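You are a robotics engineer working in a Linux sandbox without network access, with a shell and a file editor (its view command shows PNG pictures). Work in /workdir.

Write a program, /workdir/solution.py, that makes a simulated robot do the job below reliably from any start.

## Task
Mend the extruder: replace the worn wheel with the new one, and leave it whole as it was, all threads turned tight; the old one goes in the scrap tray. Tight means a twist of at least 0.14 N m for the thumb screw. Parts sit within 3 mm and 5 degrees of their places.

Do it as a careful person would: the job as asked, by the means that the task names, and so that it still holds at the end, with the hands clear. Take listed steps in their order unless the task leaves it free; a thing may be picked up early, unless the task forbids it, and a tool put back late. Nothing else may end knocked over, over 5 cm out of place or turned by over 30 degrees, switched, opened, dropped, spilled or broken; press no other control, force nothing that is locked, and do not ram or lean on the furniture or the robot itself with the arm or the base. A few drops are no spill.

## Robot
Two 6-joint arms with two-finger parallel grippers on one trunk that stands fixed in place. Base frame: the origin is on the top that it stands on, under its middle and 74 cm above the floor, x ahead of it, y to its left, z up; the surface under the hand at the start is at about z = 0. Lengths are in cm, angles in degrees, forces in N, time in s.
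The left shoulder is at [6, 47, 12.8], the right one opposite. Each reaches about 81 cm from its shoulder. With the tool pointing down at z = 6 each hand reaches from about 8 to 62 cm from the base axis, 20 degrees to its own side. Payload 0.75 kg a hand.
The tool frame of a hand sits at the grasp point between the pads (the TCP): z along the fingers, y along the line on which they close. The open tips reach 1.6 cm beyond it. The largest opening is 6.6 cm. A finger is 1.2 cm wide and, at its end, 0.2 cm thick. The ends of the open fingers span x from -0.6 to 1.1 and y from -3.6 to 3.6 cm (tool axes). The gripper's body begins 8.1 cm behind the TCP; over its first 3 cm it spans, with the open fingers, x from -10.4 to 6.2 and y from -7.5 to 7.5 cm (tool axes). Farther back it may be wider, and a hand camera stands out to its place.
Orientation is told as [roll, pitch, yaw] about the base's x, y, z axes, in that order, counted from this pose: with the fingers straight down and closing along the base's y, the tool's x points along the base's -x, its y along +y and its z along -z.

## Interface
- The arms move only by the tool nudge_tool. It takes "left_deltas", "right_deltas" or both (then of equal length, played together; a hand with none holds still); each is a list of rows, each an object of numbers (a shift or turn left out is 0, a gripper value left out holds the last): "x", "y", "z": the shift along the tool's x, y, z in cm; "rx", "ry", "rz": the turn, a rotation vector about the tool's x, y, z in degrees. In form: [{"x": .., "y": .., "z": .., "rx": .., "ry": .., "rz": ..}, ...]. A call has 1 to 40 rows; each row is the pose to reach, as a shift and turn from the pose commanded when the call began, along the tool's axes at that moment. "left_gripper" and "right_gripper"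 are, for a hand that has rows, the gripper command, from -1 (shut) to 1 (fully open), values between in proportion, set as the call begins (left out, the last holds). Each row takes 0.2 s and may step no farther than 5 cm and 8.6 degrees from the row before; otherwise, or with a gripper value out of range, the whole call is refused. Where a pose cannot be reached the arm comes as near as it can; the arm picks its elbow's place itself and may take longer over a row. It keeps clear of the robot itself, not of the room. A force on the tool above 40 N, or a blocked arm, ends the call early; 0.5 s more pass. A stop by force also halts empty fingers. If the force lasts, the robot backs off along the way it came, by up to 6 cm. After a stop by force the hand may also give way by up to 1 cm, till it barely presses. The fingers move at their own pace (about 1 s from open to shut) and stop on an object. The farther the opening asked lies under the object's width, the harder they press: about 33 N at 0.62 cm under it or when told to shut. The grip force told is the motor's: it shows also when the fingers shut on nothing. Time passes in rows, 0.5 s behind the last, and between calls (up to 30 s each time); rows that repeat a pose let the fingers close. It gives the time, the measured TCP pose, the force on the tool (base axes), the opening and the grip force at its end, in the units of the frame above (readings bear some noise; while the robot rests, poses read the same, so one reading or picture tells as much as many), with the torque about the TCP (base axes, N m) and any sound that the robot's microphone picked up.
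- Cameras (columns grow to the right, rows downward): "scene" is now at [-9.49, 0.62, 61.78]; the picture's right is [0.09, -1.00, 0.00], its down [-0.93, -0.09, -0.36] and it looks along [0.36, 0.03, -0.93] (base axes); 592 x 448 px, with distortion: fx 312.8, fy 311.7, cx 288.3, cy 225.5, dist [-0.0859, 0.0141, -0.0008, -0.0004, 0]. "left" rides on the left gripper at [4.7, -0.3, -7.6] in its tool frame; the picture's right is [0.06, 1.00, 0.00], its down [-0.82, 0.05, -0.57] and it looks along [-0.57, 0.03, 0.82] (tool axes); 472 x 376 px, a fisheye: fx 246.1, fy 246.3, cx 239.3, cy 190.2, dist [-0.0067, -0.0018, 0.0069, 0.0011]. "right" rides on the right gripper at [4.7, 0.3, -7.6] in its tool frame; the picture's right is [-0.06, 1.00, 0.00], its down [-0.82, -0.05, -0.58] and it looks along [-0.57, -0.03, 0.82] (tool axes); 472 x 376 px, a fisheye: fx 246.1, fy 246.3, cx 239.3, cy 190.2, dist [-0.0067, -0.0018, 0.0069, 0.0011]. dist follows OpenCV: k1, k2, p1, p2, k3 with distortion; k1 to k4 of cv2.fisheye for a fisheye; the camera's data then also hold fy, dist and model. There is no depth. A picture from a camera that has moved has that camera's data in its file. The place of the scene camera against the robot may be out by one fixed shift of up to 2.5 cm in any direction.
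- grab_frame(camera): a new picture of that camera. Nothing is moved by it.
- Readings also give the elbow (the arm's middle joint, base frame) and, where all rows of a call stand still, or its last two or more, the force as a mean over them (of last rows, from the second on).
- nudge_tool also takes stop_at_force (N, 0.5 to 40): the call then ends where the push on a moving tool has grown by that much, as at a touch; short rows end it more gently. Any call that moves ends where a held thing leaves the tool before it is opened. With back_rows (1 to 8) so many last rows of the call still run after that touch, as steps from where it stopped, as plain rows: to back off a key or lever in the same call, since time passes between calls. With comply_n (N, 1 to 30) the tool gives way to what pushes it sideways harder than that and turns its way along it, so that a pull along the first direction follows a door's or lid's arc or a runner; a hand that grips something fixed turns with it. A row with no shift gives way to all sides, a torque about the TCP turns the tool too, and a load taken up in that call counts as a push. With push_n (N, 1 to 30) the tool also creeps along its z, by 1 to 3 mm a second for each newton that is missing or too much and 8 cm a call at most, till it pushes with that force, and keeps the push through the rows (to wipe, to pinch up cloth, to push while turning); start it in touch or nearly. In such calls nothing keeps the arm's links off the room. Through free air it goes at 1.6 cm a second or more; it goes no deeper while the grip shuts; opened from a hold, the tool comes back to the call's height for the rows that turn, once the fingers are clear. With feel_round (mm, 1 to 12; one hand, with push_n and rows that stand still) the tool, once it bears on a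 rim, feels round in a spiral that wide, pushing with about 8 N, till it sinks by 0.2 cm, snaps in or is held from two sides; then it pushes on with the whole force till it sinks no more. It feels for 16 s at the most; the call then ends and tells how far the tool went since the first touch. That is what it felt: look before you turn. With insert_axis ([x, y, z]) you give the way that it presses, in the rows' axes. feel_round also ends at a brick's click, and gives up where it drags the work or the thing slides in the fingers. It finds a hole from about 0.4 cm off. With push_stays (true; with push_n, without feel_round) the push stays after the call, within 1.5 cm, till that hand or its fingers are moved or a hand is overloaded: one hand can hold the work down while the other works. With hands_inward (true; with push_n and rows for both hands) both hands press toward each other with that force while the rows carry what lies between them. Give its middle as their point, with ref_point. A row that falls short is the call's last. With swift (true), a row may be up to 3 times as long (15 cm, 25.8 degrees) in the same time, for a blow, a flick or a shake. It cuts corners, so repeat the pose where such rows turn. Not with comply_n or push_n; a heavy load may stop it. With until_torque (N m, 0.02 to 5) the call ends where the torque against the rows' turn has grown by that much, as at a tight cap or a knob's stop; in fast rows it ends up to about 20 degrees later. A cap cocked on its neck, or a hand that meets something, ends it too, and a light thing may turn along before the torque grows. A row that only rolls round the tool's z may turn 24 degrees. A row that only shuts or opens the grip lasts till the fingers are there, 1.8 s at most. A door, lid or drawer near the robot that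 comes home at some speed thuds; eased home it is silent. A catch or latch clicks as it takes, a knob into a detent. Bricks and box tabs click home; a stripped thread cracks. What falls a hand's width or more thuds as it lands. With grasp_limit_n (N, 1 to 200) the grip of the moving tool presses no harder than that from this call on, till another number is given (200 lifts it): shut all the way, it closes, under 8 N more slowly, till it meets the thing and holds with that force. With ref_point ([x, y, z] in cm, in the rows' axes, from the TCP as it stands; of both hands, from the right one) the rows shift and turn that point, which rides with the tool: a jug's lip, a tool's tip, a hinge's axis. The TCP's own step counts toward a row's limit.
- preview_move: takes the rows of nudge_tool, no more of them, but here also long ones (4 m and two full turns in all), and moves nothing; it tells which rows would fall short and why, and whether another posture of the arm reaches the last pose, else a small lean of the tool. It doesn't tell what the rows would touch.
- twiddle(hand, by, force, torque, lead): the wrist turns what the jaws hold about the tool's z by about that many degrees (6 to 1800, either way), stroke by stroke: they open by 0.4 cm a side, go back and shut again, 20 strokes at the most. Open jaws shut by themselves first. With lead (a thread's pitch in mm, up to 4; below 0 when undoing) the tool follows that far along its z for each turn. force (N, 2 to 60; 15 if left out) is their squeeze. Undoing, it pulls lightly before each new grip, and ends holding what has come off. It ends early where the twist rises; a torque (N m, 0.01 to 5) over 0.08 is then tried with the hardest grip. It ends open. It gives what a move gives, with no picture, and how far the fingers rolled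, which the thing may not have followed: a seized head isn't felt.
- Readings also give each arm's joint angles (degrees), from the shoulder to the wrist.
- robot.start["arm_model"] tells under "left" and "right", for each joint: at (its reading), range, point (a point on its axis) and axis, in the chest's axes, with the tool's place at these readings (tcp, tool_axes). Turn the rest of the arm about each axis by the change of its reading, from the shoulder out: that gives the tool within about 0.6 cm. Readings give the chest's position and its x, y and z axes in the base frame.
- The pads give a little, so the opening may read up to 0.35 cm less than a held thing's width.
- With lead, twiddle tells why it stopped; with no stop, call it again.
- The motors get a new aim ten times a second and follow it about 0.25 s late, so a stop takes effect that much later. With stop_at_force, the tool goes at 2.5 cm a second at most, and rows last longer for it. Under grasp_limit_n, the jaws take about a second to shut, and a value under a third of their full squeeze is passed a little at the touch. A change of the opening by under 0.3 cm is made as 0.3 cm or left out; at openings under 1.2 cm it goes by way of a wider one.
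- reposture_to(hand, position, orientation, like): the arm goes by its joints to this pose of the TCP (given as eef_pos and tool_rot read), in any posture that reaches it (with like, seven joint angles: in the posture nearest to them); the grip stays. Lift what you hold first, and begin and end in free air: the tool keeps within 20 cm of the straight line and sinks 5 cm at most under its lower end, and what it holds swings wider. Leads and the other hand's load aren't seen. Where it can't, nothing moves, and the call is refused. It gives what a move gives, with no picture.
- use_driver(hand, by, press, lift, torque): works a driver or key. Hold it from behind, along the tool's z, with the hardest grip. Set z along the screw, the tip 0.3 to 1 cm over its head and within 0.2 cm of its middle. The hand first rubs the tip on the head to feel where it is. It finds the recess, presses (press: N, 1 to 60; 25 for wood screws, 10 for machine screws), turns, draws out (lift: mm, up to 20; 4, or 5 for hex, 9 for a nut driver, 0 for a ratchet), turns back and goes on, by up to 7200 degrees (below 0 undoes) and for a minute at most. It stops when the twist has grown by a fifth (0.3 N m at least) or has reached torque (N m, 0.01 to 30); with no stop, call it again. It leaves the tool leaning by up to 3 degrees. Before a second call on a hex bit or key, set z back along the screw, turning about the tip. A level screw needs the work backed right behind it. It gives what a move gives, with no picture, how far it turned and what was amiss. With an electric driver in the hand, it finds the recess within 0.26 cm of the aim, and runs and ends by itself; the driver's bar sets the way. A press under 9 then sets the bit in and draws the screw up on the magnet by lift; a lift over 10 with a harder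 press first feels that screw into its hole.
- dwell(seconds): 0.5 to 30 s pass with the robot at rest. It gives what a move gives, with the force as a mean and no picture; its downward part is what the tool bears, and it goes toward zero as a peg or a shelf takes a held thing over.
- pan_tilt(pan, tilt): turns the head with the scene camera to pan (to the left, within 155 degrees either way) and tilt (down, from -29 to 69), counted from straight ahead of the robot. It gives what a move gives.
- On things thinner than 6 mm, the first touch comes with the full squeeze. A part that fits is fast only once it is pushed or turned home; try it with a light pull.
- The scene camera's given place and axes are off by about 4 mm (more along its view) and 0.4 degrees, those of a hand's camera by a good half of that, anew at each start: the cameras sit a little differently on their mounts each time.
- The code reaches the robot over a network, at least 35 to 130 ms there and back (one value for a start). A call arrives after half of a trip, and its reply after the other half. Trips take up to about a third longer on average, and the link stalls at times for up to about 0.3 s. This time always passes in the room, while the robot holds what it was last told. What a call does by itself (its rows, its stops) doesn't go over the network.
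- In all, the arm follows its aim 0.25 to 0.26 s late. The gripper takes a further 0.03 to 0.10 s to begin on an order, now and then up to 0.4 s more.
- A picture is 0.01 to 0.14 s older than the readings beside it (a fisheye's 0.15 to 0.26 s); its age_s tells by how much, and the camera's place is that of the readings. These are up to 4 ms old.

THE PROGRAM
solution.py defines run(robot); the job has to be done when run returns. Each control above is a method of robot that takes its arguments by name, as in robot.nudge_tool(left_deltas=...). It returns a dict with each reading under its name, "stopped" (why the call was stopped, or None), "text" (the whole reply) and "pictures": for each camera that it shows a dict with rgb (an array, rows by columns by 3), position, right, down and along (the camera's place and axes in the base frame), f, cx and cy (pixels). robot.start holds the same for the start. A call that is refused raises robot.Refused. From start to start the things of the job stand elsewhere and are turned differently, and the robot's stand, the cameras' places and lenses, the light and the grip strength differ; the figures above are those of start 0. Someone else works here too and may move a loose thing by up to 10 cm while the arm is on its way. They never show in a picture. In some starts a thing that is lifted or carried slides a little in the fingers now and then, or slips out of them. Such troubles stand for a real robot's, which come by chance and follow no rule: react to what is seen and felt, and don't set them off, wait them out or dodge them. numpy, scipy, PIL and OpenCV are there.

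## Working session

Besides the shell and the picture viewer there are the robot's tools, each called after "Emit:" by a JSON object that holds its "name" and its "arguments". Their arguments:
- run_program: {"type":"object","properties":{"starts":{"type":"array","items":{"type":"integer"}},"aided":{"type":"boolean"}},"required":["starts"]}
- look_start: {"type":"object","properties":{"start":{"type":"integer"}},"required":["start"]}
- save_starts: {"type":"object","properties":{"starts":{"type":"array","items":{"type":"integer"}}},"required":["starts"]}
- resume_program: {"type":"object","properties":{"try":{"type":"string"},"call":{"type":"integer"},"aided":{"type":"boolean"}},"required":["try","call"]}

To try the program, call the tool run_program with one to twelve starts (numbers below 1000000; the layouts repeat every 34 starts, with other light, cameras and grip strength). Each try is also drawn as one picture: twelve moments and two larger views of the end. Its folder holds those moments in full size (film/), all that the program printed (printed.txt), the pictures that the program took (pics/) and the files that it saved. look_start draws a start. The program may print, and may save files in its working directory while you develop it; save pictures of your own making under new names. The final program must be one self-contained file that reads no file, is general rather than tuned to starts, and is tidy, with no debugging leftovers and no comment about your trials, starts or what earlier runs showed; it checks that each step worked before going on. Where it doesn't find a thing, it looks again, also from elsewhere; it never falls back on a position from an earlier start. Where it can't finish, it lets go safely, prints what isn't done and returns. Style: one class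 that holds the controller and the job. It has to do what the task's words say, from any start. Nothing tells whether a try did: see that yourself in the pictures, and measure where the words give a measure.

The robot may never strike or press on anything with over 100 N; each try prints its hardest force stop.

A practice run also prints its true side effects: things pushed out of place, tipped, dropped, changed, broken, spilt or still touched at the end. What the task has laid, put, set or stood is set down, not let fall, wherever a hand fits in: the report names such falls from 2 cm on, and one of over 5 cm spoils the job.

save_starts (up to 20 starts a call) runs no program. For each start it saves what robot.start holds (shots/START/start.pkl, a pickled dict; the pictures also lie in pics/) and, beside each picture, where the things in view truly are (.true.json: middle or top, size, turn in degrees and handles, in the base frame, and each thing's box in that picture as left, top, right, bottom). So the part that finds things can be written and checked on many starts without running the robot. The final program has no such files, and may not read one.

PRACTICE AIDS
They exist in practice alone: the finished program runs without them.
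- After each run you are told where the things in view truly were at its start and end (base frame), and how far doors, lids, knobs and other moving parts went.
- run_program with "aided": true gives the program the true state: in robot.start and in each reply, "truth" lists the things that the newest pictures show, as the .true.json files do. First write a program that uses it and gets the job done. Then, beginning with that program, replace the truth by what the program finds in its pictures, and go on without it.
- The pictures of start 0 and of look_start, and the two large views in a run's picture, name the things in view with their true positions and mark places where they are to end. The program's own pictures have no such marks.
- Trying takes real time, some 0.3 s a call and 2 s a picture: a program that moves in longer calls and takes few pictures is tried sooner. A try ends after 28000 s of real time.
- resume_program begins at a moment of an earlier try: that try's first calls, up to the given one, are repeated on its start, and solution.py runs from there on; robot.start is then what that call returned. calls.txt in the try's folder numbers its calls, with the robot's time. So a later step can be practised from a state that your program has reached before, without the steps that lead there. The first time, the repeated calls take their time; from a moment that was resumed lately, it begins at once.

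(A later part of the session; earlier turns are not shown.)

View /workdir/runs/004_start1/film.png

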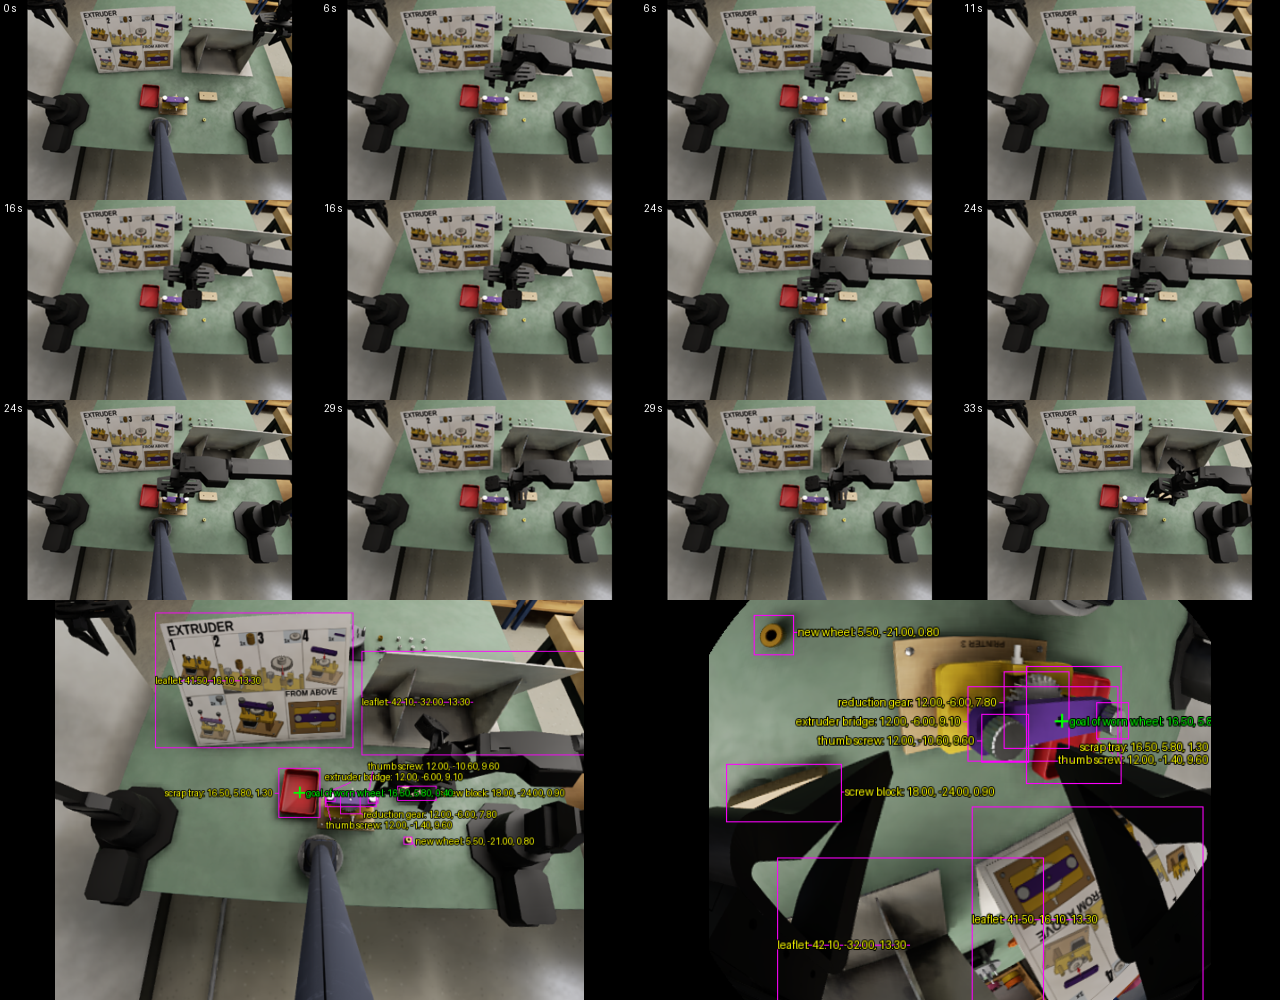

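```bash
cd /workdir; cat > dev/mont.py <<'EOF'
import cv2,sys,numpy as np,glob,os
def mont(files,cols=3,scale=1.0,crop=None,out='/tmp/m.png',gain=1.0):
    ims=[]
    for f in files:
        im=cv2.imread(f) if isinstance(f,str) else f
        if crop: im=im[crop[1]:crop[3],crop[0]:crop[2]]
        im=cv2.resize(im,None,fx=scale,fy=scale,interpolation=cv2.INTER_CUBIC)
        if gain!=1: im=(255*(im/255.)**(1/gain)).astype(np.uint8)
        if isinstance(f,str): cv2.putText(im,os.path.basename(f)[:-4],(4,14),0,0.5,(255,255,0),1)
        ims.append(im)
    H=max(i.shape[0] for i in ims);W=max(i.shape[1] for i in ims)
    ims=[cv2.copyMakeBorder(i,0,H-i.shape[0],0,W-i.shape[1],0) for i in ims]
    while len(ims)%cols: ims.append(np.zeros_like(ims[0]))
    cv2.imwrite(out,np.vstack([np.hstack(ims[i:i+cols]) for i in range(0,len(ims),cols)]))
if __name__=='__main__':
    import argparse
    p=argparse.ArgumentParser();p.add_argument('f',nargs='+');p.add_argument('-c',type=int,default=3);p.add_argument('-s',type=float,default=1);p.add_argument('-x');p.add_argument('-o',default='/tmp/m.png');p.add_argument('-g',type=float,default=1)
    a=p.parse_args();mont(a.f,a.c,a.s,[int(v) for v in a.x.split(',')] if a.x else None,a.o,a.g)
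EOF
cd runs/004_start1/pics; python3 ../../../dev/mont.py 006_right.png 011_right.png 016_right.png 018_right.png 021_right.png 024_right.png -c 3 -s 1.35 -g 1.3
```

```text
(no output)
```

View /tmp/m.png

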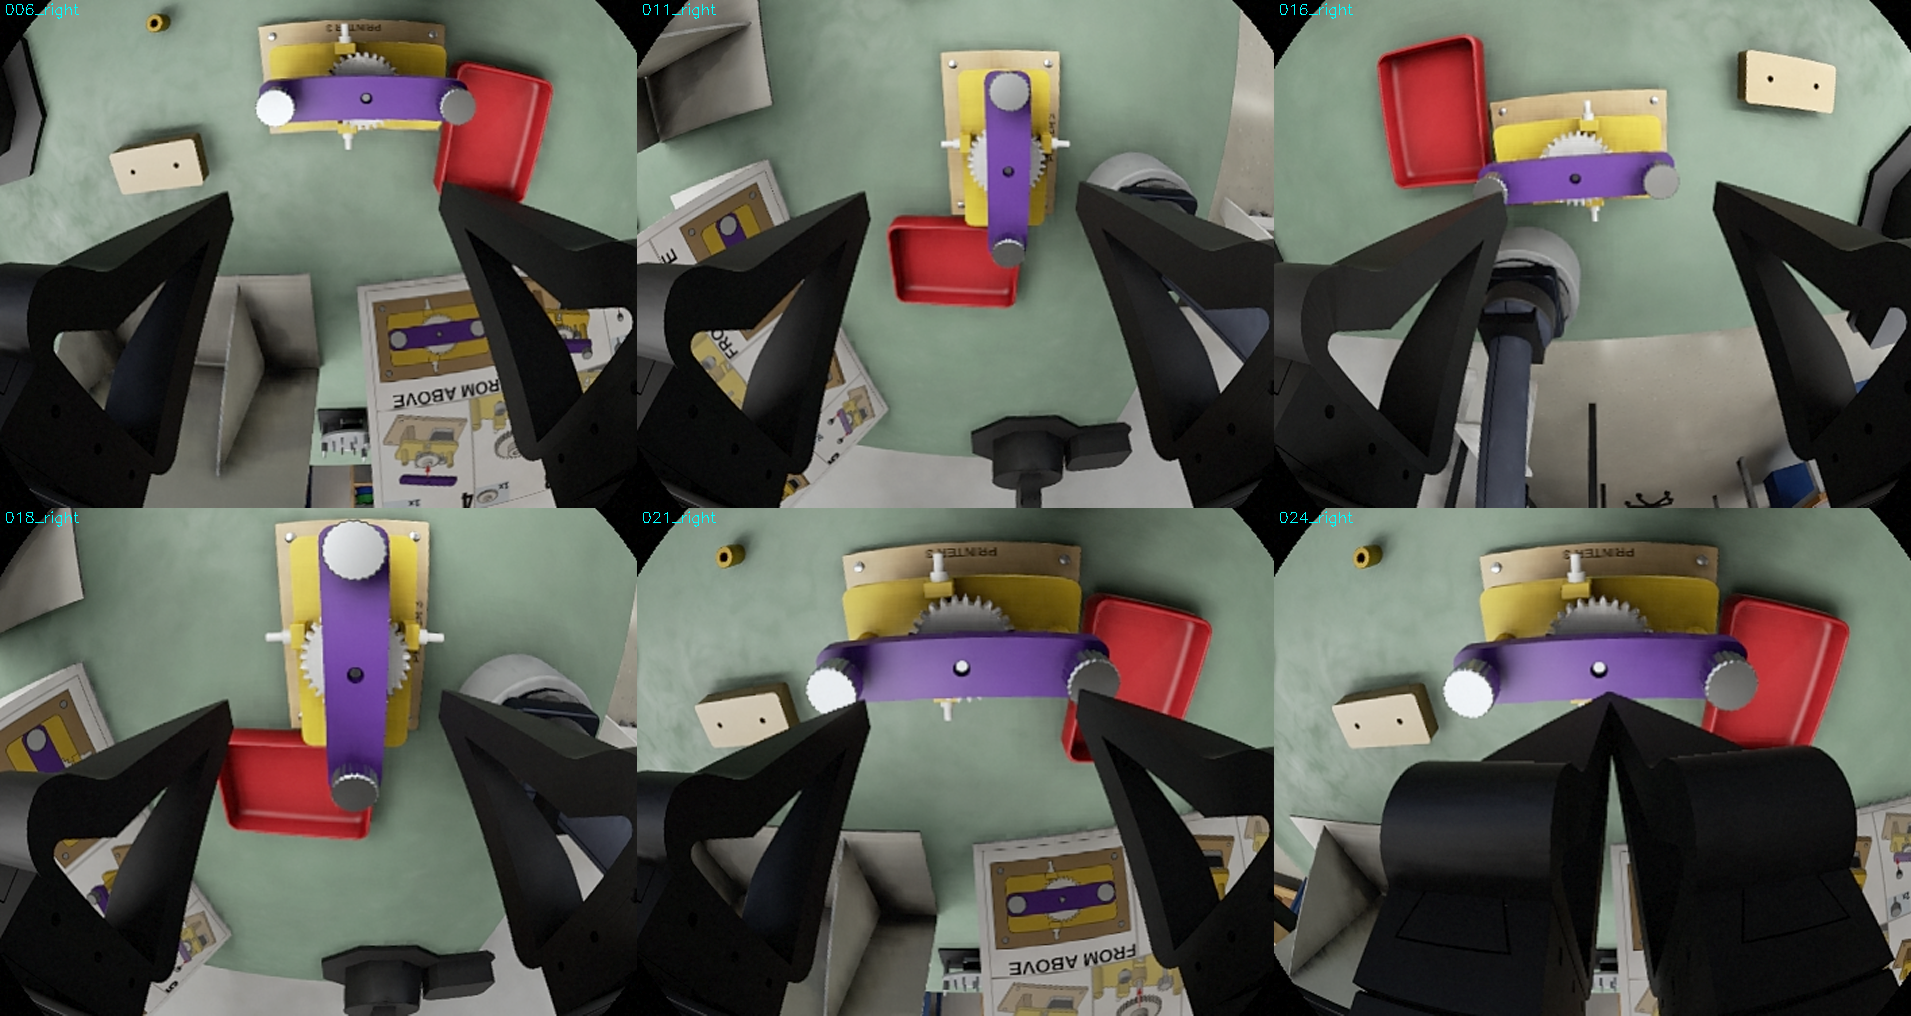

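```bash
cd /workdir/runs/004_start1/pics; python3 ../../../dev/mont.py 021_right.png 029_right.png -c 1 -s 4.5 -x 100,10,420,170 -g 1.2
```

```text
(no output)
```

View /tmp/m.png

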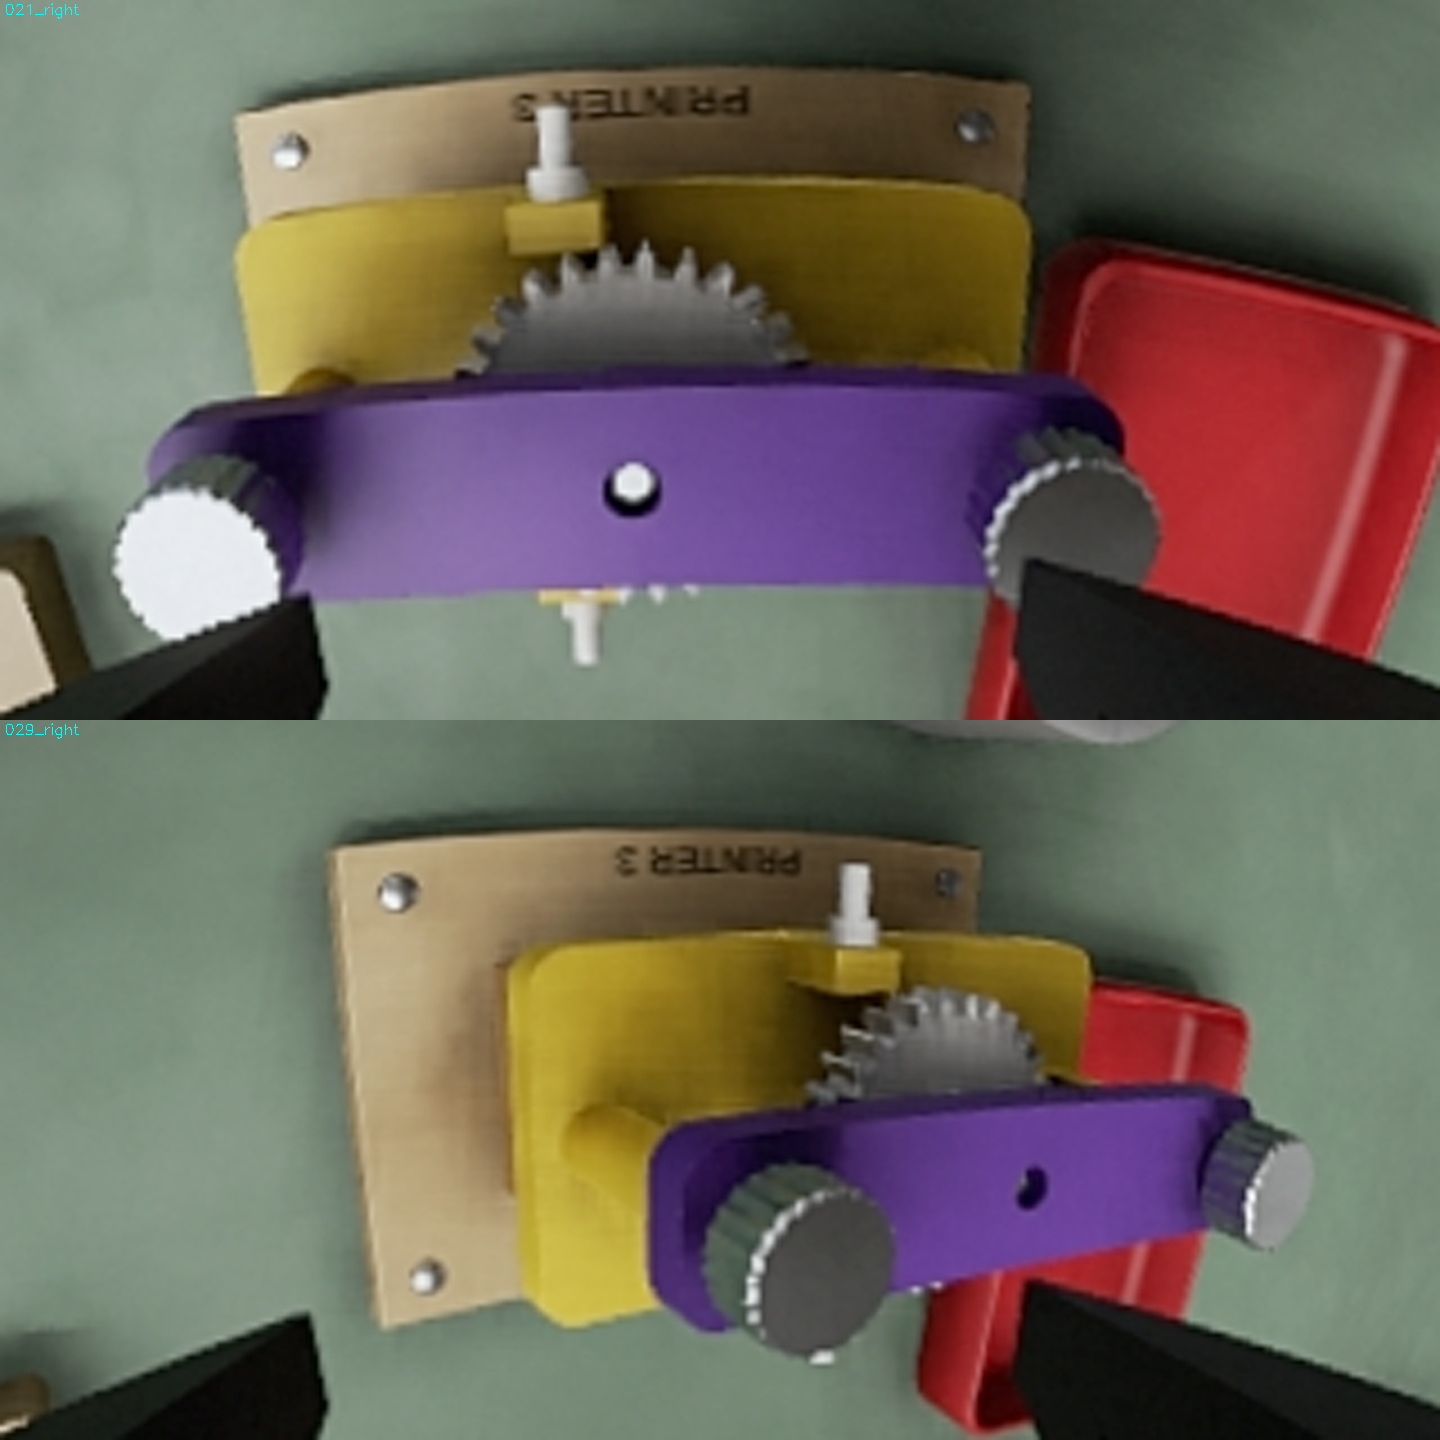

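```bash
cd /workdir; cat > dev/io_.py <<'EOF'
import json,cv2,numpy as np,glob,os
def load(f):
    d=json.load(open(f[:-4]+'.json'))
    for k in('position','right','down','along','dist'): d[k]=np.array(d[k],float)
    d['rgb']=cv2.imread(f)[:,:,::-1].copy(); d['file']=f
    return d
EOF
cat > dev/t1.py <<'EOF'
import sys; sys.path.insert(0,'/workdir/dev')
from io_ import *
from scipy.optimize import least_squares
from scipy.spatial.transform import Rotation as Rot
P='/workdir/runs/004_start1/pics/'
def proj(c,R,t,X):
    q=(np.atleast_2d(X)-t)@R; r=np.hypot(q[:,0],q[:,1]); th=np.arctan2(r,q[:,2]); k=c['dist']
    d=th*(1+k[0]*th**2+k[1]*th**4+k[2]*th**6+k[3]*th**8)/r
    return np.c_[c['f']*d*q[:,0]+c['cx'],c['fy']*d*q[:,1]+c['cy']]
z=lambda x,y:((x+.5)/4.5+100-.5,(y%720+.5)/4.5+10-.5)
m=lambda x,y:((x%637+.5)/1.35-.5,(y%508+.5)/1.35-.5)
obs={'021':dict(c_mm=z(235,113),c_mp=z(1028,87),s_mm=z(290,152),s_mp=z(975,127),hole=z(632,490),hm=z(197,565),hp=z(1077,541),wheel=m(727,557)),
'029':dict(c_mm=z(338,850),c_mp=z(978,850),c_pm=z(385,1327),s_mm=z(398,892),s_mp=z(948,882),s_pm=z(426,1277),hole=z(1032,1187),hm=z(820,1273),hp=z(1280,1187)),
'011':dict(c_pm=m(941,52),c_mm=m(1059,52),s_pm=m(952,63),s_mm=m(1048,63),s_pp=m(961,204),hole=m(1008,171),hm=m(1010,92),hp=m(1008,254)),
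'016':dict(c_pp=m(1490,102),c_pm=m(1666,90),s_pp=m(1503,112),s_pm=m(1654,100),hole=m(1575,178),hm=m(1662,182)),
'018':dict(c_pm=m(276,524),c_mm=m(429,521),s_pm=m(290,538),s_mm=m(416,536),hole=m(355,675),hm=m(355,551),hp=m(354,793)),
'006':dict(c_mm=m(258,27),c_mp=m(445,25),s_mm=m(272,35),s_mp=m(433,35),hole=m(366,98),hm=m(275,107),hp=m(458,106),wheel=m(154,21))}
cams={k:load(P+k+'_right.png') for k in obs}
def pt(n,g):
    if n=='hole':return [12,-6,9.5]
    if n=='hm':return [12,-10.6,10.9]
    if n=='hp':return [12,-1.4,10.9]
    if n=='wheel':return [5.5,-21,1.6]
    sx=1 if n[2]=='p' else -1; sy=1 if n[3]=='p' else -1
    o=0 if n[0]=='c' else 3
    return [12+sx*g[o],-6+sy*g[o+1],g[o+2]]
def res(x):
    r=[]
    for i,(k,o) in enumerate(obs.items()):
        c=cams[k];R=np.c_[c['right'],c['down'],c['along']];d=x[6+6*i:12+6*i]
        R=Rot.from_rotvec(d[3:],degrees=True).as_matrix()@R
        r.append((proj(c,R,c['position']+d[:3],np.array([pt(n,x) for n in o]))-np.array(list(o.values()))).ravel())
    return np.concatenate(r)
s=least_squares(res,np.r_[5,7.5,.6,4,6.5,.7,np.zeros(36)])
np.set_printoptions(precision=2,suppress=True)
print(s.x[:6]);print(s.x[6:].reshape(-1,6));print(np.std(s.fun))
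c=cams['021'];d=s.x[6:12];R=Rot.from_rotvec(d[3:],degrees=True).as_matrix()@np.c_[c['right'],c['down'],c['along']];t=c['position']+d[:3]
for zz in (5,5.4):
  for p in [z(235,265),z(1031,240),z(700,178)]:
    print(zz,least_squares(lambda v:proj(c,R,t,[*v,zz])[0]-p,[12,-6]).x-[12,-6])
EOF
python3 dev/t1.py
```

```text
[4.48 7.   0.75 3.64 6.03 0.82]
[[ 0.02  0.17 -0.47 -0.95 -2.9   1.01]
 [-0.1   0.08 -0.48 -1.41 -2.51  1.54]
 [ 0.33  0.58 -0.14 -0.52 -3.71  0.57]
 [-0.3   1.    0.09 -0.35 -3.94  0.56]
 [ 0.19  0.54 -0.16 -0.42 -3.97  0.92]
 [ 0.09  0.17 -0.52 -0.81 -3.04  0.86]]
0.4003769716940353
5 [-2.25 -5.82]
5 [-2.22  5.77]
5 [-2.95  0.98]
5.4 [-2.31 -5.67]
5.4 [-2.28  5.63]
5.4 [-2.99  0.96]
```

```bash
cd /workdir; python3 dev/mont.py $(for s in 2 3 4 5 6 7 8 10 12 13 14 16 18 20 22 23 25 26 27 30; do echo shots/$s/pics/000_right.png; done) -c 5 -s 0.8
```

```text
(no output)
```

View /tmp/m.png

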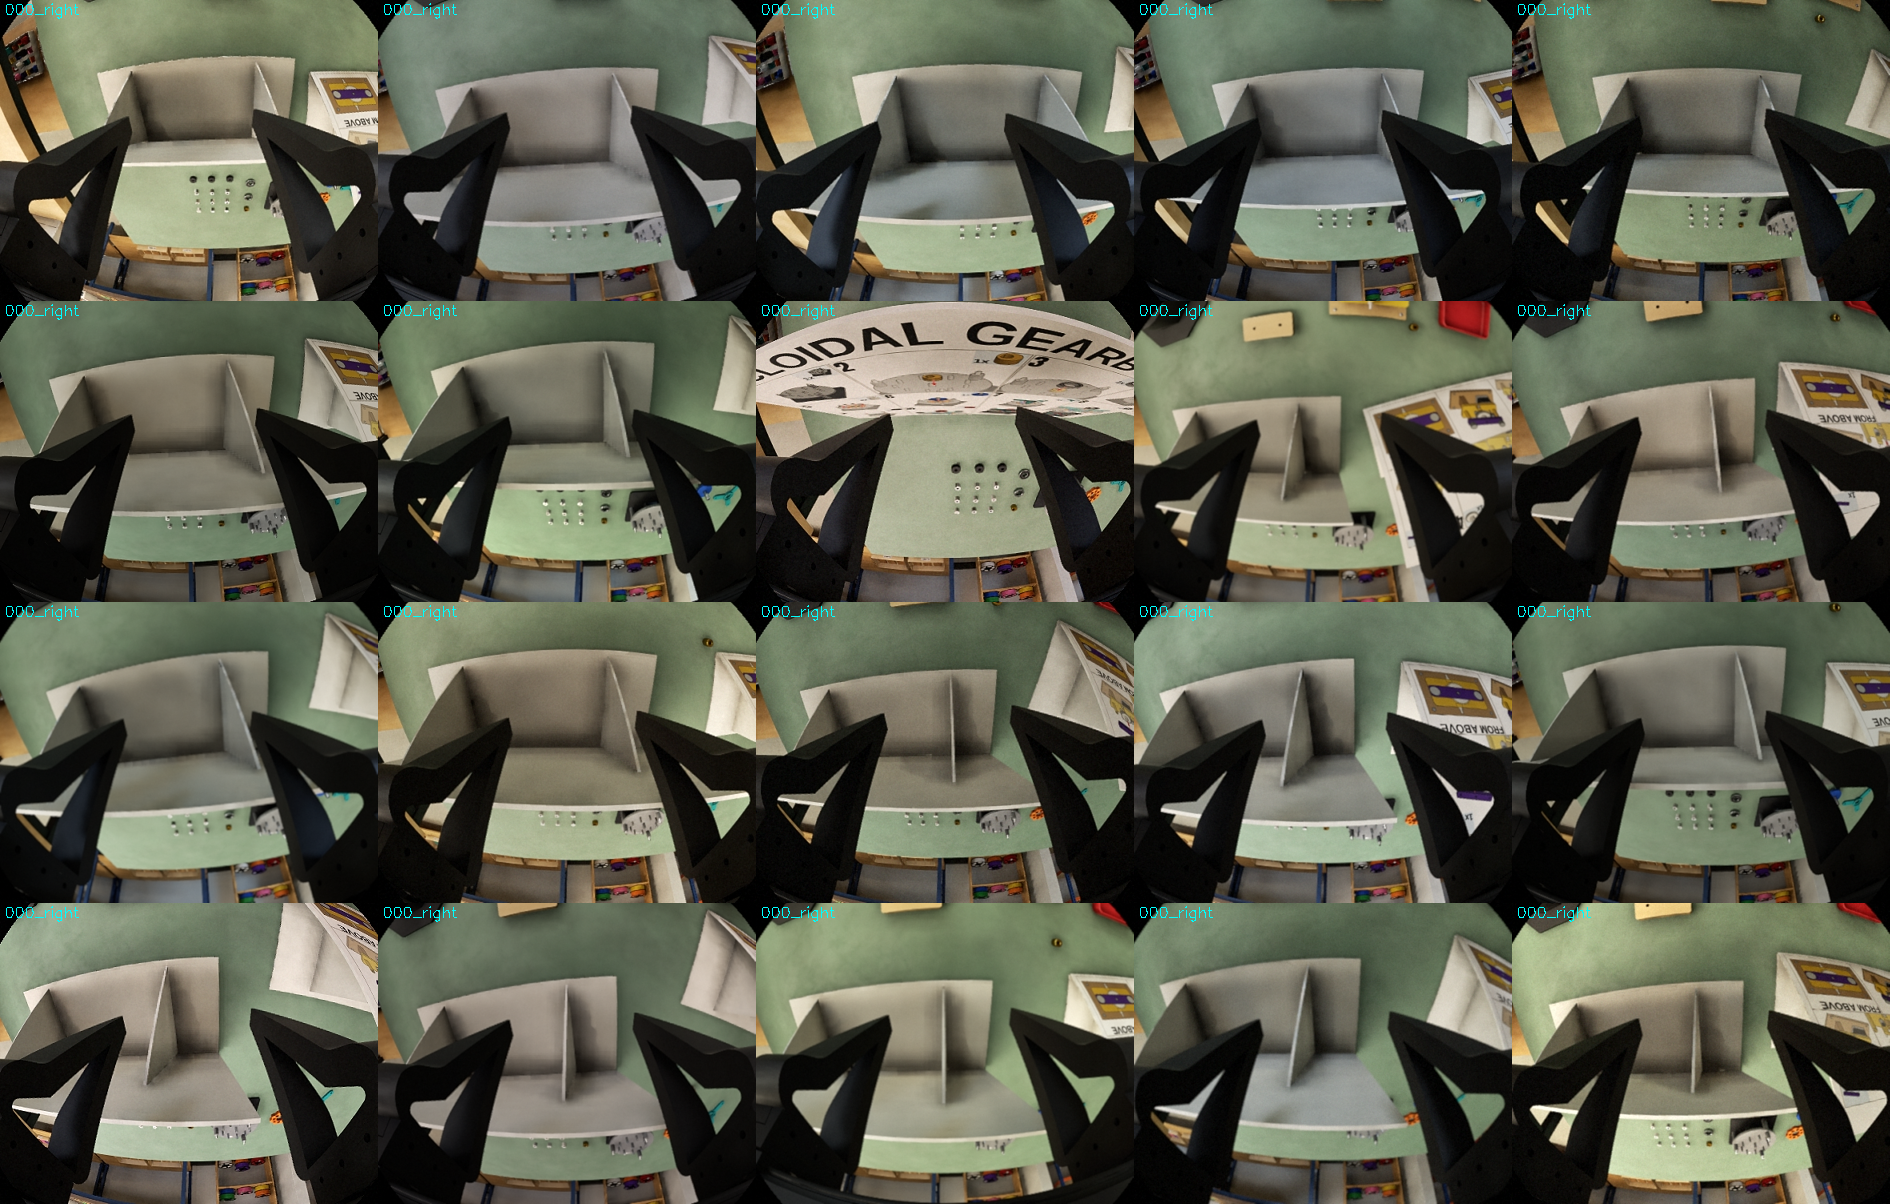

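```bash
cd /workdir; cat > dev/vis.py <<'EOF'
import cv2
import numpy as np
from scipy.spatial.transform import Rotation


def pose(position=(0, 0, 0), turn=(0, 0, 0)):
    """A 4 x 4 pose from a position and a rotation vector in degrees."""
    out = np.eye(4)
    out[:3, :3] = Rotation.from_rotvec(turn, degrees=True).as_matrix()
    out[:3, 3] = position
    return out


def inv(frame):
    out = np.eye(4)
    out[:3, :3] = frame[:3, :3].T
    out[:3, 3] = -frame[:3, :3].T @ frame[:3, 3]
    return out


def carry(frame, points):
    return np.asarray(points, float) @ frame[:3, :3].T + frame[:3, 3]


def twist(frame):
    """Position and rotation vector (degrees) of a pose, as six numbers."""
    return np.r_[frame[:3, 3], Rotation.from_matrix(frame[:3, :3]).as_rotvec(degrees=True)]


def ramp(value, low, high):
    return np.clip((value - low) / (high - low), 0, 1)


def prism(x, y, half_x, half_y, radius, foot, top, stuff=None):
    return (x, y, half_x, half_y, radius, foot, top, stuff)


def rod(x, y, radius, foot, top, stuff=None):
    return prism(x, y, radius, radius, radius, foot, top, stuff)


def outline(solid, step=0.22):
    x, y, hx, hy, radius = solid[:5]
    points, normals = [], []
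    for k, (sx, sy) in enumerate(((1, 1), (-1, 1), (-1, -1), (1, -1))):
        n = max(4, int(radius * np.pi / 2 / step))
        a = (k + (np.arange(n) + 0.5) / n) * np.pi / 2
        arc = np.c_[np.cos(a), np.sin(a)]
        centre = np.array([sx * (hx - radius), sy * (hy - radius)])
        points.append(centre + radius * arc)
        normals.append(arc)
        out = np.array([(0, 1), (-1, 0), (0, -1), (1, 0)][k], float)
        length = 2 * ((hx if k % 2 == 0 else hy) - radius)
        n = int(length / step)
        if n:
            along = (np.arange(n)[:, None] + 0.5) / n * length * np.array([-out[1], out[0]])
            points.append(centre + radius * out + along)
            normals.append(np.tile(out, (n, 1)))
    return np.vstack(points) + (x, y), np.vstack(normals)


def contour(solid, eye):
    """Points on the silhouette of a solid seen from eye, with tangents and outward directions."""
    foot, top = solid[5:7]
    xy, normal = outline(solid)
    facing = ((eye[:2] - xy) * normal).sum(1) > 0
    up = np.array([0, 0, 1.0])
    normal = np.c_[normal, np.zeros(len(xy))]
    tangent = np.cross(up, normal)
    points = np.c_[xy, np.where(facing, foot, top)]
    outward = np.where(facing[:, None], normal - up, normal + up)
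    parts = [(points, tangent, outward)]
    n = int((top - foot) / 0.2)
    if n >= 3 and solid[4] > 0.1:
        fine, fine_normal = outline(solid, 0.03)
        side = ((eye[:2] - fine) * fine_normal).sum(1) > 0
        z = foot + (np.arange(n) + 0.5) / n * (top - foot)
        for i in np.flatnonzero(side != np.roll(side, 1)):
            parts.append((np.c_[np.tile(fine[i], (n, 1)), z], np.tile(up, (n, 1)),
                          np.tile(np.r_[fine_normal[i], 0], (n, 1))))
    return [np.vstack(p) for p in zip(*parts)]


def hidden(points, eye, solids, margin=0.05):
    """Which points have one of the solids between them and the eye."""
    out = np.zeros(len(points), bool)
    ray = eye - points
    rise = np.where(np.abs(ray[:, 2]) < 1e-6, 1e-6, ray[:, 2])
    share = np.linspace(0, 1, 9)
    for x, y, hx, hy, radius, foot, top, _ in solids:
        a, b = (foot - points[:, 2]) / rise, (top - points[:, 2]) / rise
        near, far = np.maximum(np.minimum(a, b), 0.004), np.minimum(np.maximum(a, b), 1)
        t = near[:, None] + (far - near)[:, None] * share
        dx = np.abs(points[:, :1] + ray[:, :1] * t - x) - (hx - radius)
        dy = np.abs(points[:, 1:2] + ray[:, 1:2] * t - y) - (hy - radius)
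        gap = np.hypot(np.maximum(dx, 0), np.maximum(dy, 0)) - radius
        out |= (far > near) & (gap.min(1) < margin)
    return out


class View:
    TABLE = np.array([0.84, 1.0, 0.81])

    def __init__(self, picture):
        self.p = picture
        self.read = np.eye(4)
        axes = np.c_[picture["right"], picture["down"], picture["along"]]
        self.read[:3, :3] = Rotation.from_matrix(axes).as_matrix()
        self.read[:3, 3] = picture["position"]
        rgb = np.asarray(picture["rgb"], np.float32)
        r, g, b = cv2.split(cv2.blur(rgb, (5, 5)))
        green = (g > 1.04 * r) & (g > 1.04 * b) & (g > 60) & (g < 1.6 * r) & (g < 1.6 * b)
        if green.sum() > 500:
            level = np.array([np.median(c[green]) for c in (r, g, b)])
            rgb = rgb * (140 * self.TABLE / level).astype(np.float32)
        self.rgb = rgb
        self.maps = {}

    def stuff(self, name):
        if name not in self.maps:
            r, g, b = cv2.split(cv2.GaussianBlur(self.rgb, (0, 0), 0.6) + 6)
            u, v, top = np.log(r / g), np.log(b / g), np.maximum(np.maximum(r, g), b)
            self.maps[name] = {
                "yellow": lambda: ramp(-v, 0.45, 0.7) * ramp(-u, -0.45, -0.32) * ramp(u, -0.1, 0.0) * ramp(top, 35, 50),
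                "wood": lambda: ramp(u, -0.03, 0.08) * ramp(-u, -0.55, -0.42) * ramp(v, -0.8, -0.55) * ramp(-v, 0.05, 0.15) * ramp(top, 35, 50),
                "purple": lambda: ramp(v, 0.12, 0.35) * ramp(u, -0.02, 0.1) * ramp(v - u, -0.05, 0.05) * ramp(top, 28, 42),
                "red": lambda: ramp(u, 0.45, 0.8) * ramp(u - v, 0.3, 0.5) * ramp(v, -0.6, -0.4) * ramp(top, 35, 55),
                "green": lambda: ramp(-u, 0.05, 0.11) * ramp(-v, 0.06, 0.13) * ramp(top, 35, 55),
                "black": lambda: ramp(-top, -62, -45) * ramp(-np.hypot(u, v), -0.45, -0.3),
            }[name]().astype(np.float32)
        return self.maps[name]

    def project(self, points):
        p, k = self.p, self.p["dist"]
        points = np.atleast_2d(points)
        if p["model"] == "fisheye":
            r = np.hypot(points[:, 0], points[:, 1]) + 1e-9
            a = np.arctan2(r, points[:, 2])
            scale = a * (1 + k[0] * a**2 + k[1] * a**4 + k[2] * a**6 + k[3] * a**8) / r
            x, y = points[:, 0] * scale, points[:, 1] * scale
        else:
            x, y = points[:, 0] / points[:, 2], points[:, 1] / points[:, 2]
            s = np.minimum(x * x + y * y, 2.5)
            scale = 1 + k[0] * s + k[1] * s * s + k[4] * s**3
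            x, y = (x * scale + 2 * k[2] * x * y + k[3] * (s + 2 * x * x),
                    y * scale + k[2] * (s + 2 * y * y) + 2 * k[3] * x * y)
        return np.c_[p["f"] * x + p["cx"], p["fy"] * y + p["cy"]]

    def rays(self, pixels):
        p = self.p
        matrix = np.array([[p["f"], 0, p["cx"]], [0, p["fy"], p["cy"]], [0, 0, 1]])
        undo = cv2.fisheye.undistortPoints if p["model"] == "fisheye" else cv2.undistortPoints
        xy = undo(np.asarray(pixels, float).reshape(-1, 1, 2), matrix, np.asarray(p["dist"], float))
        return np.c_[xy.reshape(-1, 2), np.ones(len(xy))]

    @staticmethod
    def sample(image, pixels):
        pixels = np.asarray(pixels, np.float32)
        return cv2.remap(image, pixels[..., 0], pixels[..., 1], cv2.INTER_LINEAR)

    def edges(self, model, frame, others=()):
        """The model's visible silhouette points: place, pixel, image normal and stuff."""
        eye = inv(frame)[:3, 3]
        rows = []
        for i, solid in enumerate(model):
            if solid[7] is None:
                continue
            points, tangent, outward = contour(solid, eye)
            keep = ~hidden(points, eye, model[:i] + model[i + 1:])
            for other, other_frame in others:
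                change = inv(other_frame) @ frame
                keep &= ~hidden(carry(change, points), carry(change, eye), other, 0.12)
            rows.append((points[keep], tangent[keep], outward[keep], np.full(keep.sum(), i)))
        points, tangent, outward, index = (np.concatenate(c) for c in zip(*rows))
        pixel = self.project(carry(frame, points))
        along = self.project(carry(frame, points + 0.01 * tangent)) - pixel
        normal = np.c_[along[:, 1], -along[:, 0]] / (np.linalg.norm(along, axis=1)[:, None] + 1e-9)
        normal *= np.sign(((self.project(carry(frame, points + 0.01 * outward)) - pixel) * normal).sum(1))[:, None]
        h, w = self.rgb.shape[:2]
        keep = (pixel > 4).all(1) & (pixel < (w - 5, h - 5)).all(1) & (carry(frame, points)[:, 2] > 1)
        return points[keep], pixel[keep], normal[keep], np.array([model[i][7] for i in index[keep]]), index[keep]

    def measure(self, pixel, normal, stuffs, reach):
        """Offsets along the normals to where each stuff ends, and how clear these edges are."""
        steps = np.arange(-reach - 3.5, reach + 3.6, 0.5)
        line = pixel[:, None] + normal[:, None] * steps[:, None]
        inside = np.zeros(line.shape[:2], np.float32)
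        for name in set(stuffs):
            inside[stuffs == name] = self.sample(self.stuff(name), line[stuffs == name])
        kernel = np.r_[np.ones(5), np.zeros(3), -np.ones(5)].astype(np.float32)[None] / 5
        drop = cv2.filter2D(inside, -1, kernel)
        colour = self.sample(self.rgb, line)
        slope = np.linalg.norm(np.gradient(colour, axis=1), axis=2)
        score = drop * (1 + 0.3 * np.minimum(slope / 15, 1)) * (1 - 0.3 * (steps / (reach + 1)) ** 2)
        score[:, np.abs(steps) > reach] = -1
        best = score.argmax(1)
        clear = drop[np.arange(len(best)), best]
        offset = steps[best]
        fine = np.arange(-3, 3.1, 0.5)
        for _ in range(2):
            colour = self.sample(self.rgb, pixel[:, None] + normal[:, None] * (offset[:, None] + fine)[..., None])
            inner, outer = colour[:, :3].mean(1), colour[:, -3:].mean(1)
            step = inner - outer
            rise = np.maximum(-np.einsum("nkc,nc->nk", np.diff(colour, axis=1), step), 0) ** 2
            offset = offset + (rise * (fine[1:] - 0.25)).sum(1) / (rise.sum(1) + 1e-9)
        beyond = pixel[:, None] + normal[:, None] * (offset[:, None] + (3, 5))[..., None]
        covered = self.sample(self.stuff("black"), beyond).max(1) > 0.5
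        good = (clear > 0.45) & (np.linalg.norm(step, axis=1) > 14) & ~covered
        return offset, good, covered

    def shift(self, pixel, normal, stuffs, reach):
        """The image shift that lays the edges best on their stuffs."""
        grid = np.mgrid[-reach:reach + 1:2, -reach:reach + 1:2].reshape(2, -1).T
        total = np.zeros(len(grid))
        for name in set(stuffs):
            image = cv2.GaussianBlur(self.stuff(name), (0, 0), 1.5)
            p, n = pixel[stuffs == name], normal[stuffs == name]
            total += (self.sample(image, grid[:, None] + p - 3 * n) - self.sample(image, grid[:, None] + p + 3 * n)).sum(1)
        return grid[total.argmax()]

    def fit(self, model, frame, pivot, sigma, reaches=(8, 5, 3, 2, 2), search=0, others=()):
        """Refine a model's pose in the camera's frame; it moves about pivot, with the prior spread sigma."""
        sigma = np.maximum(np.asarray(sigma, float), 1e-5)
        local = inv(pivot) @ frame
        place = lambda x: pivot @ pose(x[:3], x[3:]) @ local
        x = np.zeros(6)
        share, info, good = 0.0, np.diag(sigma**-2), []
        for turn, reach in enumerate(((0,) if search else ()) + tuple(reaches)):
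            points, pixel, normal, stuffs, _ = self.edges(model, place(x), others)
            if len(points) < 8:
                return None
            if reach == 0:
                offset = normal @ self.shift(pixel, normal, stuffs, search)
                good, covered, reach = np.ones(len(points), bool), np.zeros(len(points), bool), 40
            else:
                offset, good, covered = self.measure(pixel, normal, stuffs, reach)
            jac = np.stack([((self.project(carry(place(x + 1e-3 * e), points)) - pixel) * normal).sum(1) * 1e3
                            for e in np.eye(6)], 1)
            step = np.zeros(6)
            for scale in (1.0, 0.6, 0.35, 0.25):
                miss = offset - jac @ step
                weight = good / (1 + (miss / max(scale * reach, 0.5)) ** 2) ** 2 / max(1.0, reach / 2) ** 2
                info = jac.T @ (jac * weight[:, None]) + np.diag(sigma**-2)
                step = np.linalg.solve(info, jac.T @ (weight * offset) - x / sigma**2)
            x = x + step
            close = good & (np.abs(offset - jac @ step) < 1.0)
            share = close.sum() / max(1, (~covered).sum())
        self.dbg = (pixel, normal, offset, good, close)
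        return dict(frame=place(x), x=x, share=share, count=int(close.sum()), spread=np.sqrt(np.diag(np.linalg.inv(info))),
                    rms=np.sqrt(np.mean((offset - jac @ step)[close] ** 2)) if close.any() else 9)
EOF
cat > dev/draw.py <<'EOF'
import cv2,numpy as np
def overlay(v,s=3,dbg=None,im=None,gain=1.2):
    if im is None:
        im=cv2.resize(np.asarray(v.p['rgb'])[:,:,::-1],None,fx=s,fy=s,interpolation=cv2.INTER_CUBIC)
        im=(255*(im/255.)**(1/gain)).astype(np.uint8)
    pixel,normal,offset,good,close=dbg or v.dbg
    for p,n,o,g,c in zip(pixel,normal,offset,good,close):
        q=lambda a:tuple(int(round(t)) for t in (a+.5)*s-.5)
        cv2.circle(im,q(p),1,(0,255,0) if c else ((0,0,255) if g else (255,0,0)),-1)
        if g and not c: cv2.line(im,q(p),q(p+n*o),(0,0,255),1)
    return im
EOF
cat > dev/t2.py <<'EOF'
import sys,time; sys.path.insert(0,'/workdir/dev')
from io_ import *; from vis import *; from draw import *; from mont import mont
np.set_printoptions(precision=2,suppress=True,linewidth=150)
M=[prism(0,0,4.5,7,0.05,0,0.75,'wood'),prism(0,0,3,5.7,.6,4.6,5.4,'yellow'),prism(0,0,1.2,5.6,.8,8.7,9.5,'purple'),rod(0,0,2.4,7,7.6),rod(0,4.6,1,9.5,10.9),rod(0,-4.6,1,9.5,10.9),rod(0,4.6,.6,5.4,8.7),rod(0,-4.6,.6,5.4,8.7),prism(0,-.9,4,.6,0,5.4,6.8)]
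ims=[]
for f in sorted(glob.glob('/workdir/runs/004_start1/pics/0*_right.png'))[1:]:
    v=View(load(f)); t=time.time()
    r=v.fit(M,inv(v.read)@pose((12,-6,0)),pose((0,0,9)),(1,1,1,4,4,4),reaches=(10,8,5,3,2,2),search=30)
    T=pose((12,-6,0))@inv(r['frame'])
    print(f[-13:],T[:3,3]-v.read[:3,3],twist(T@inv(v.read))[3:],r['share'].round(2),r['count'],r['rms'].round(2),r['spread'],time.time()-t)
    ims.append(overlay(v,2)[:520,140:800])
mont(ims[:1]+ims[2:3]+ims[4:7]+ims[-1:],3)
EOF
python3 dev/t2.py
```

```text
006_right.png [-0.24 -0.29 -0.34] [ 0.25 -3.7   0.55] 0.89 257 0.41 [0.13 0.03 0.07 0.18 0.35 0.23] 0.05684304237365723
008_right.png [ 0.12  0.53 -0.29] [-1.22 -3.76  0.46] 0.88 317 0.37 [0.06 0.05 0.04 0.17 0.19 0.13] 0.04834556579589844
011_right.png [ 0.28  0.72 -0.1 ] [-0.85 -3.77  0.32] 0.85 341 0.41 [0.03 0.08 0.06 0.27 0.11 0.11] 0.048627614974975586
013_right.png [0.21 0.52 0.04] [ 0.32 -3.47  0.34] 0.84 282 0.38 [0.1  0.1  0.09 0.38 0.3  0.16] 0.04835200309753418
016_right.png [-0.24  0.66  0.05] [ 0.27 -3.8   0.35] 0.72 218 0.4 [0.14 0.03 0.09 0.18 0.41 0.21] 0.044396162033081055
018_right.png [ 0.25  0.32 -0.19] [ 0.16 -3.68  1.01] 0.82 300 0.42 [0.01 0.06 0.05 0.31 0.08 0.09] 0.04751777648925781
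021_right.png [-0.2  -0.14 -0.4 ] [ 0.02 -3.47  1.27] 0.81 170 0.46 [0.09 0.02 0.07 0.24 0.44 0.21] 0.04454922676086426
024_right.png [-0.15 -0.22 -0.4 ] [ 0.25 -3.26  1.29] 0.84 170 0.51 [0.09 0.02 0.07 0.24 0.43 0.21] 0.04304909706115723
027_right.png [ 0.37  0.46 -0.07] [-0.66 -3.67  1.31] 0.81 307 0.42 [0.02 0.04 0.04 0.2  0.12 0.1 ] 0.04981422424316406
029_right.png [-0.18 -0.09 -0.42] [-1.34 -2.84  1.88] 0.85 258 0.43 [0.04 0.03 0.06 0.18 0.18 0.12] 0.047750234603881836
```

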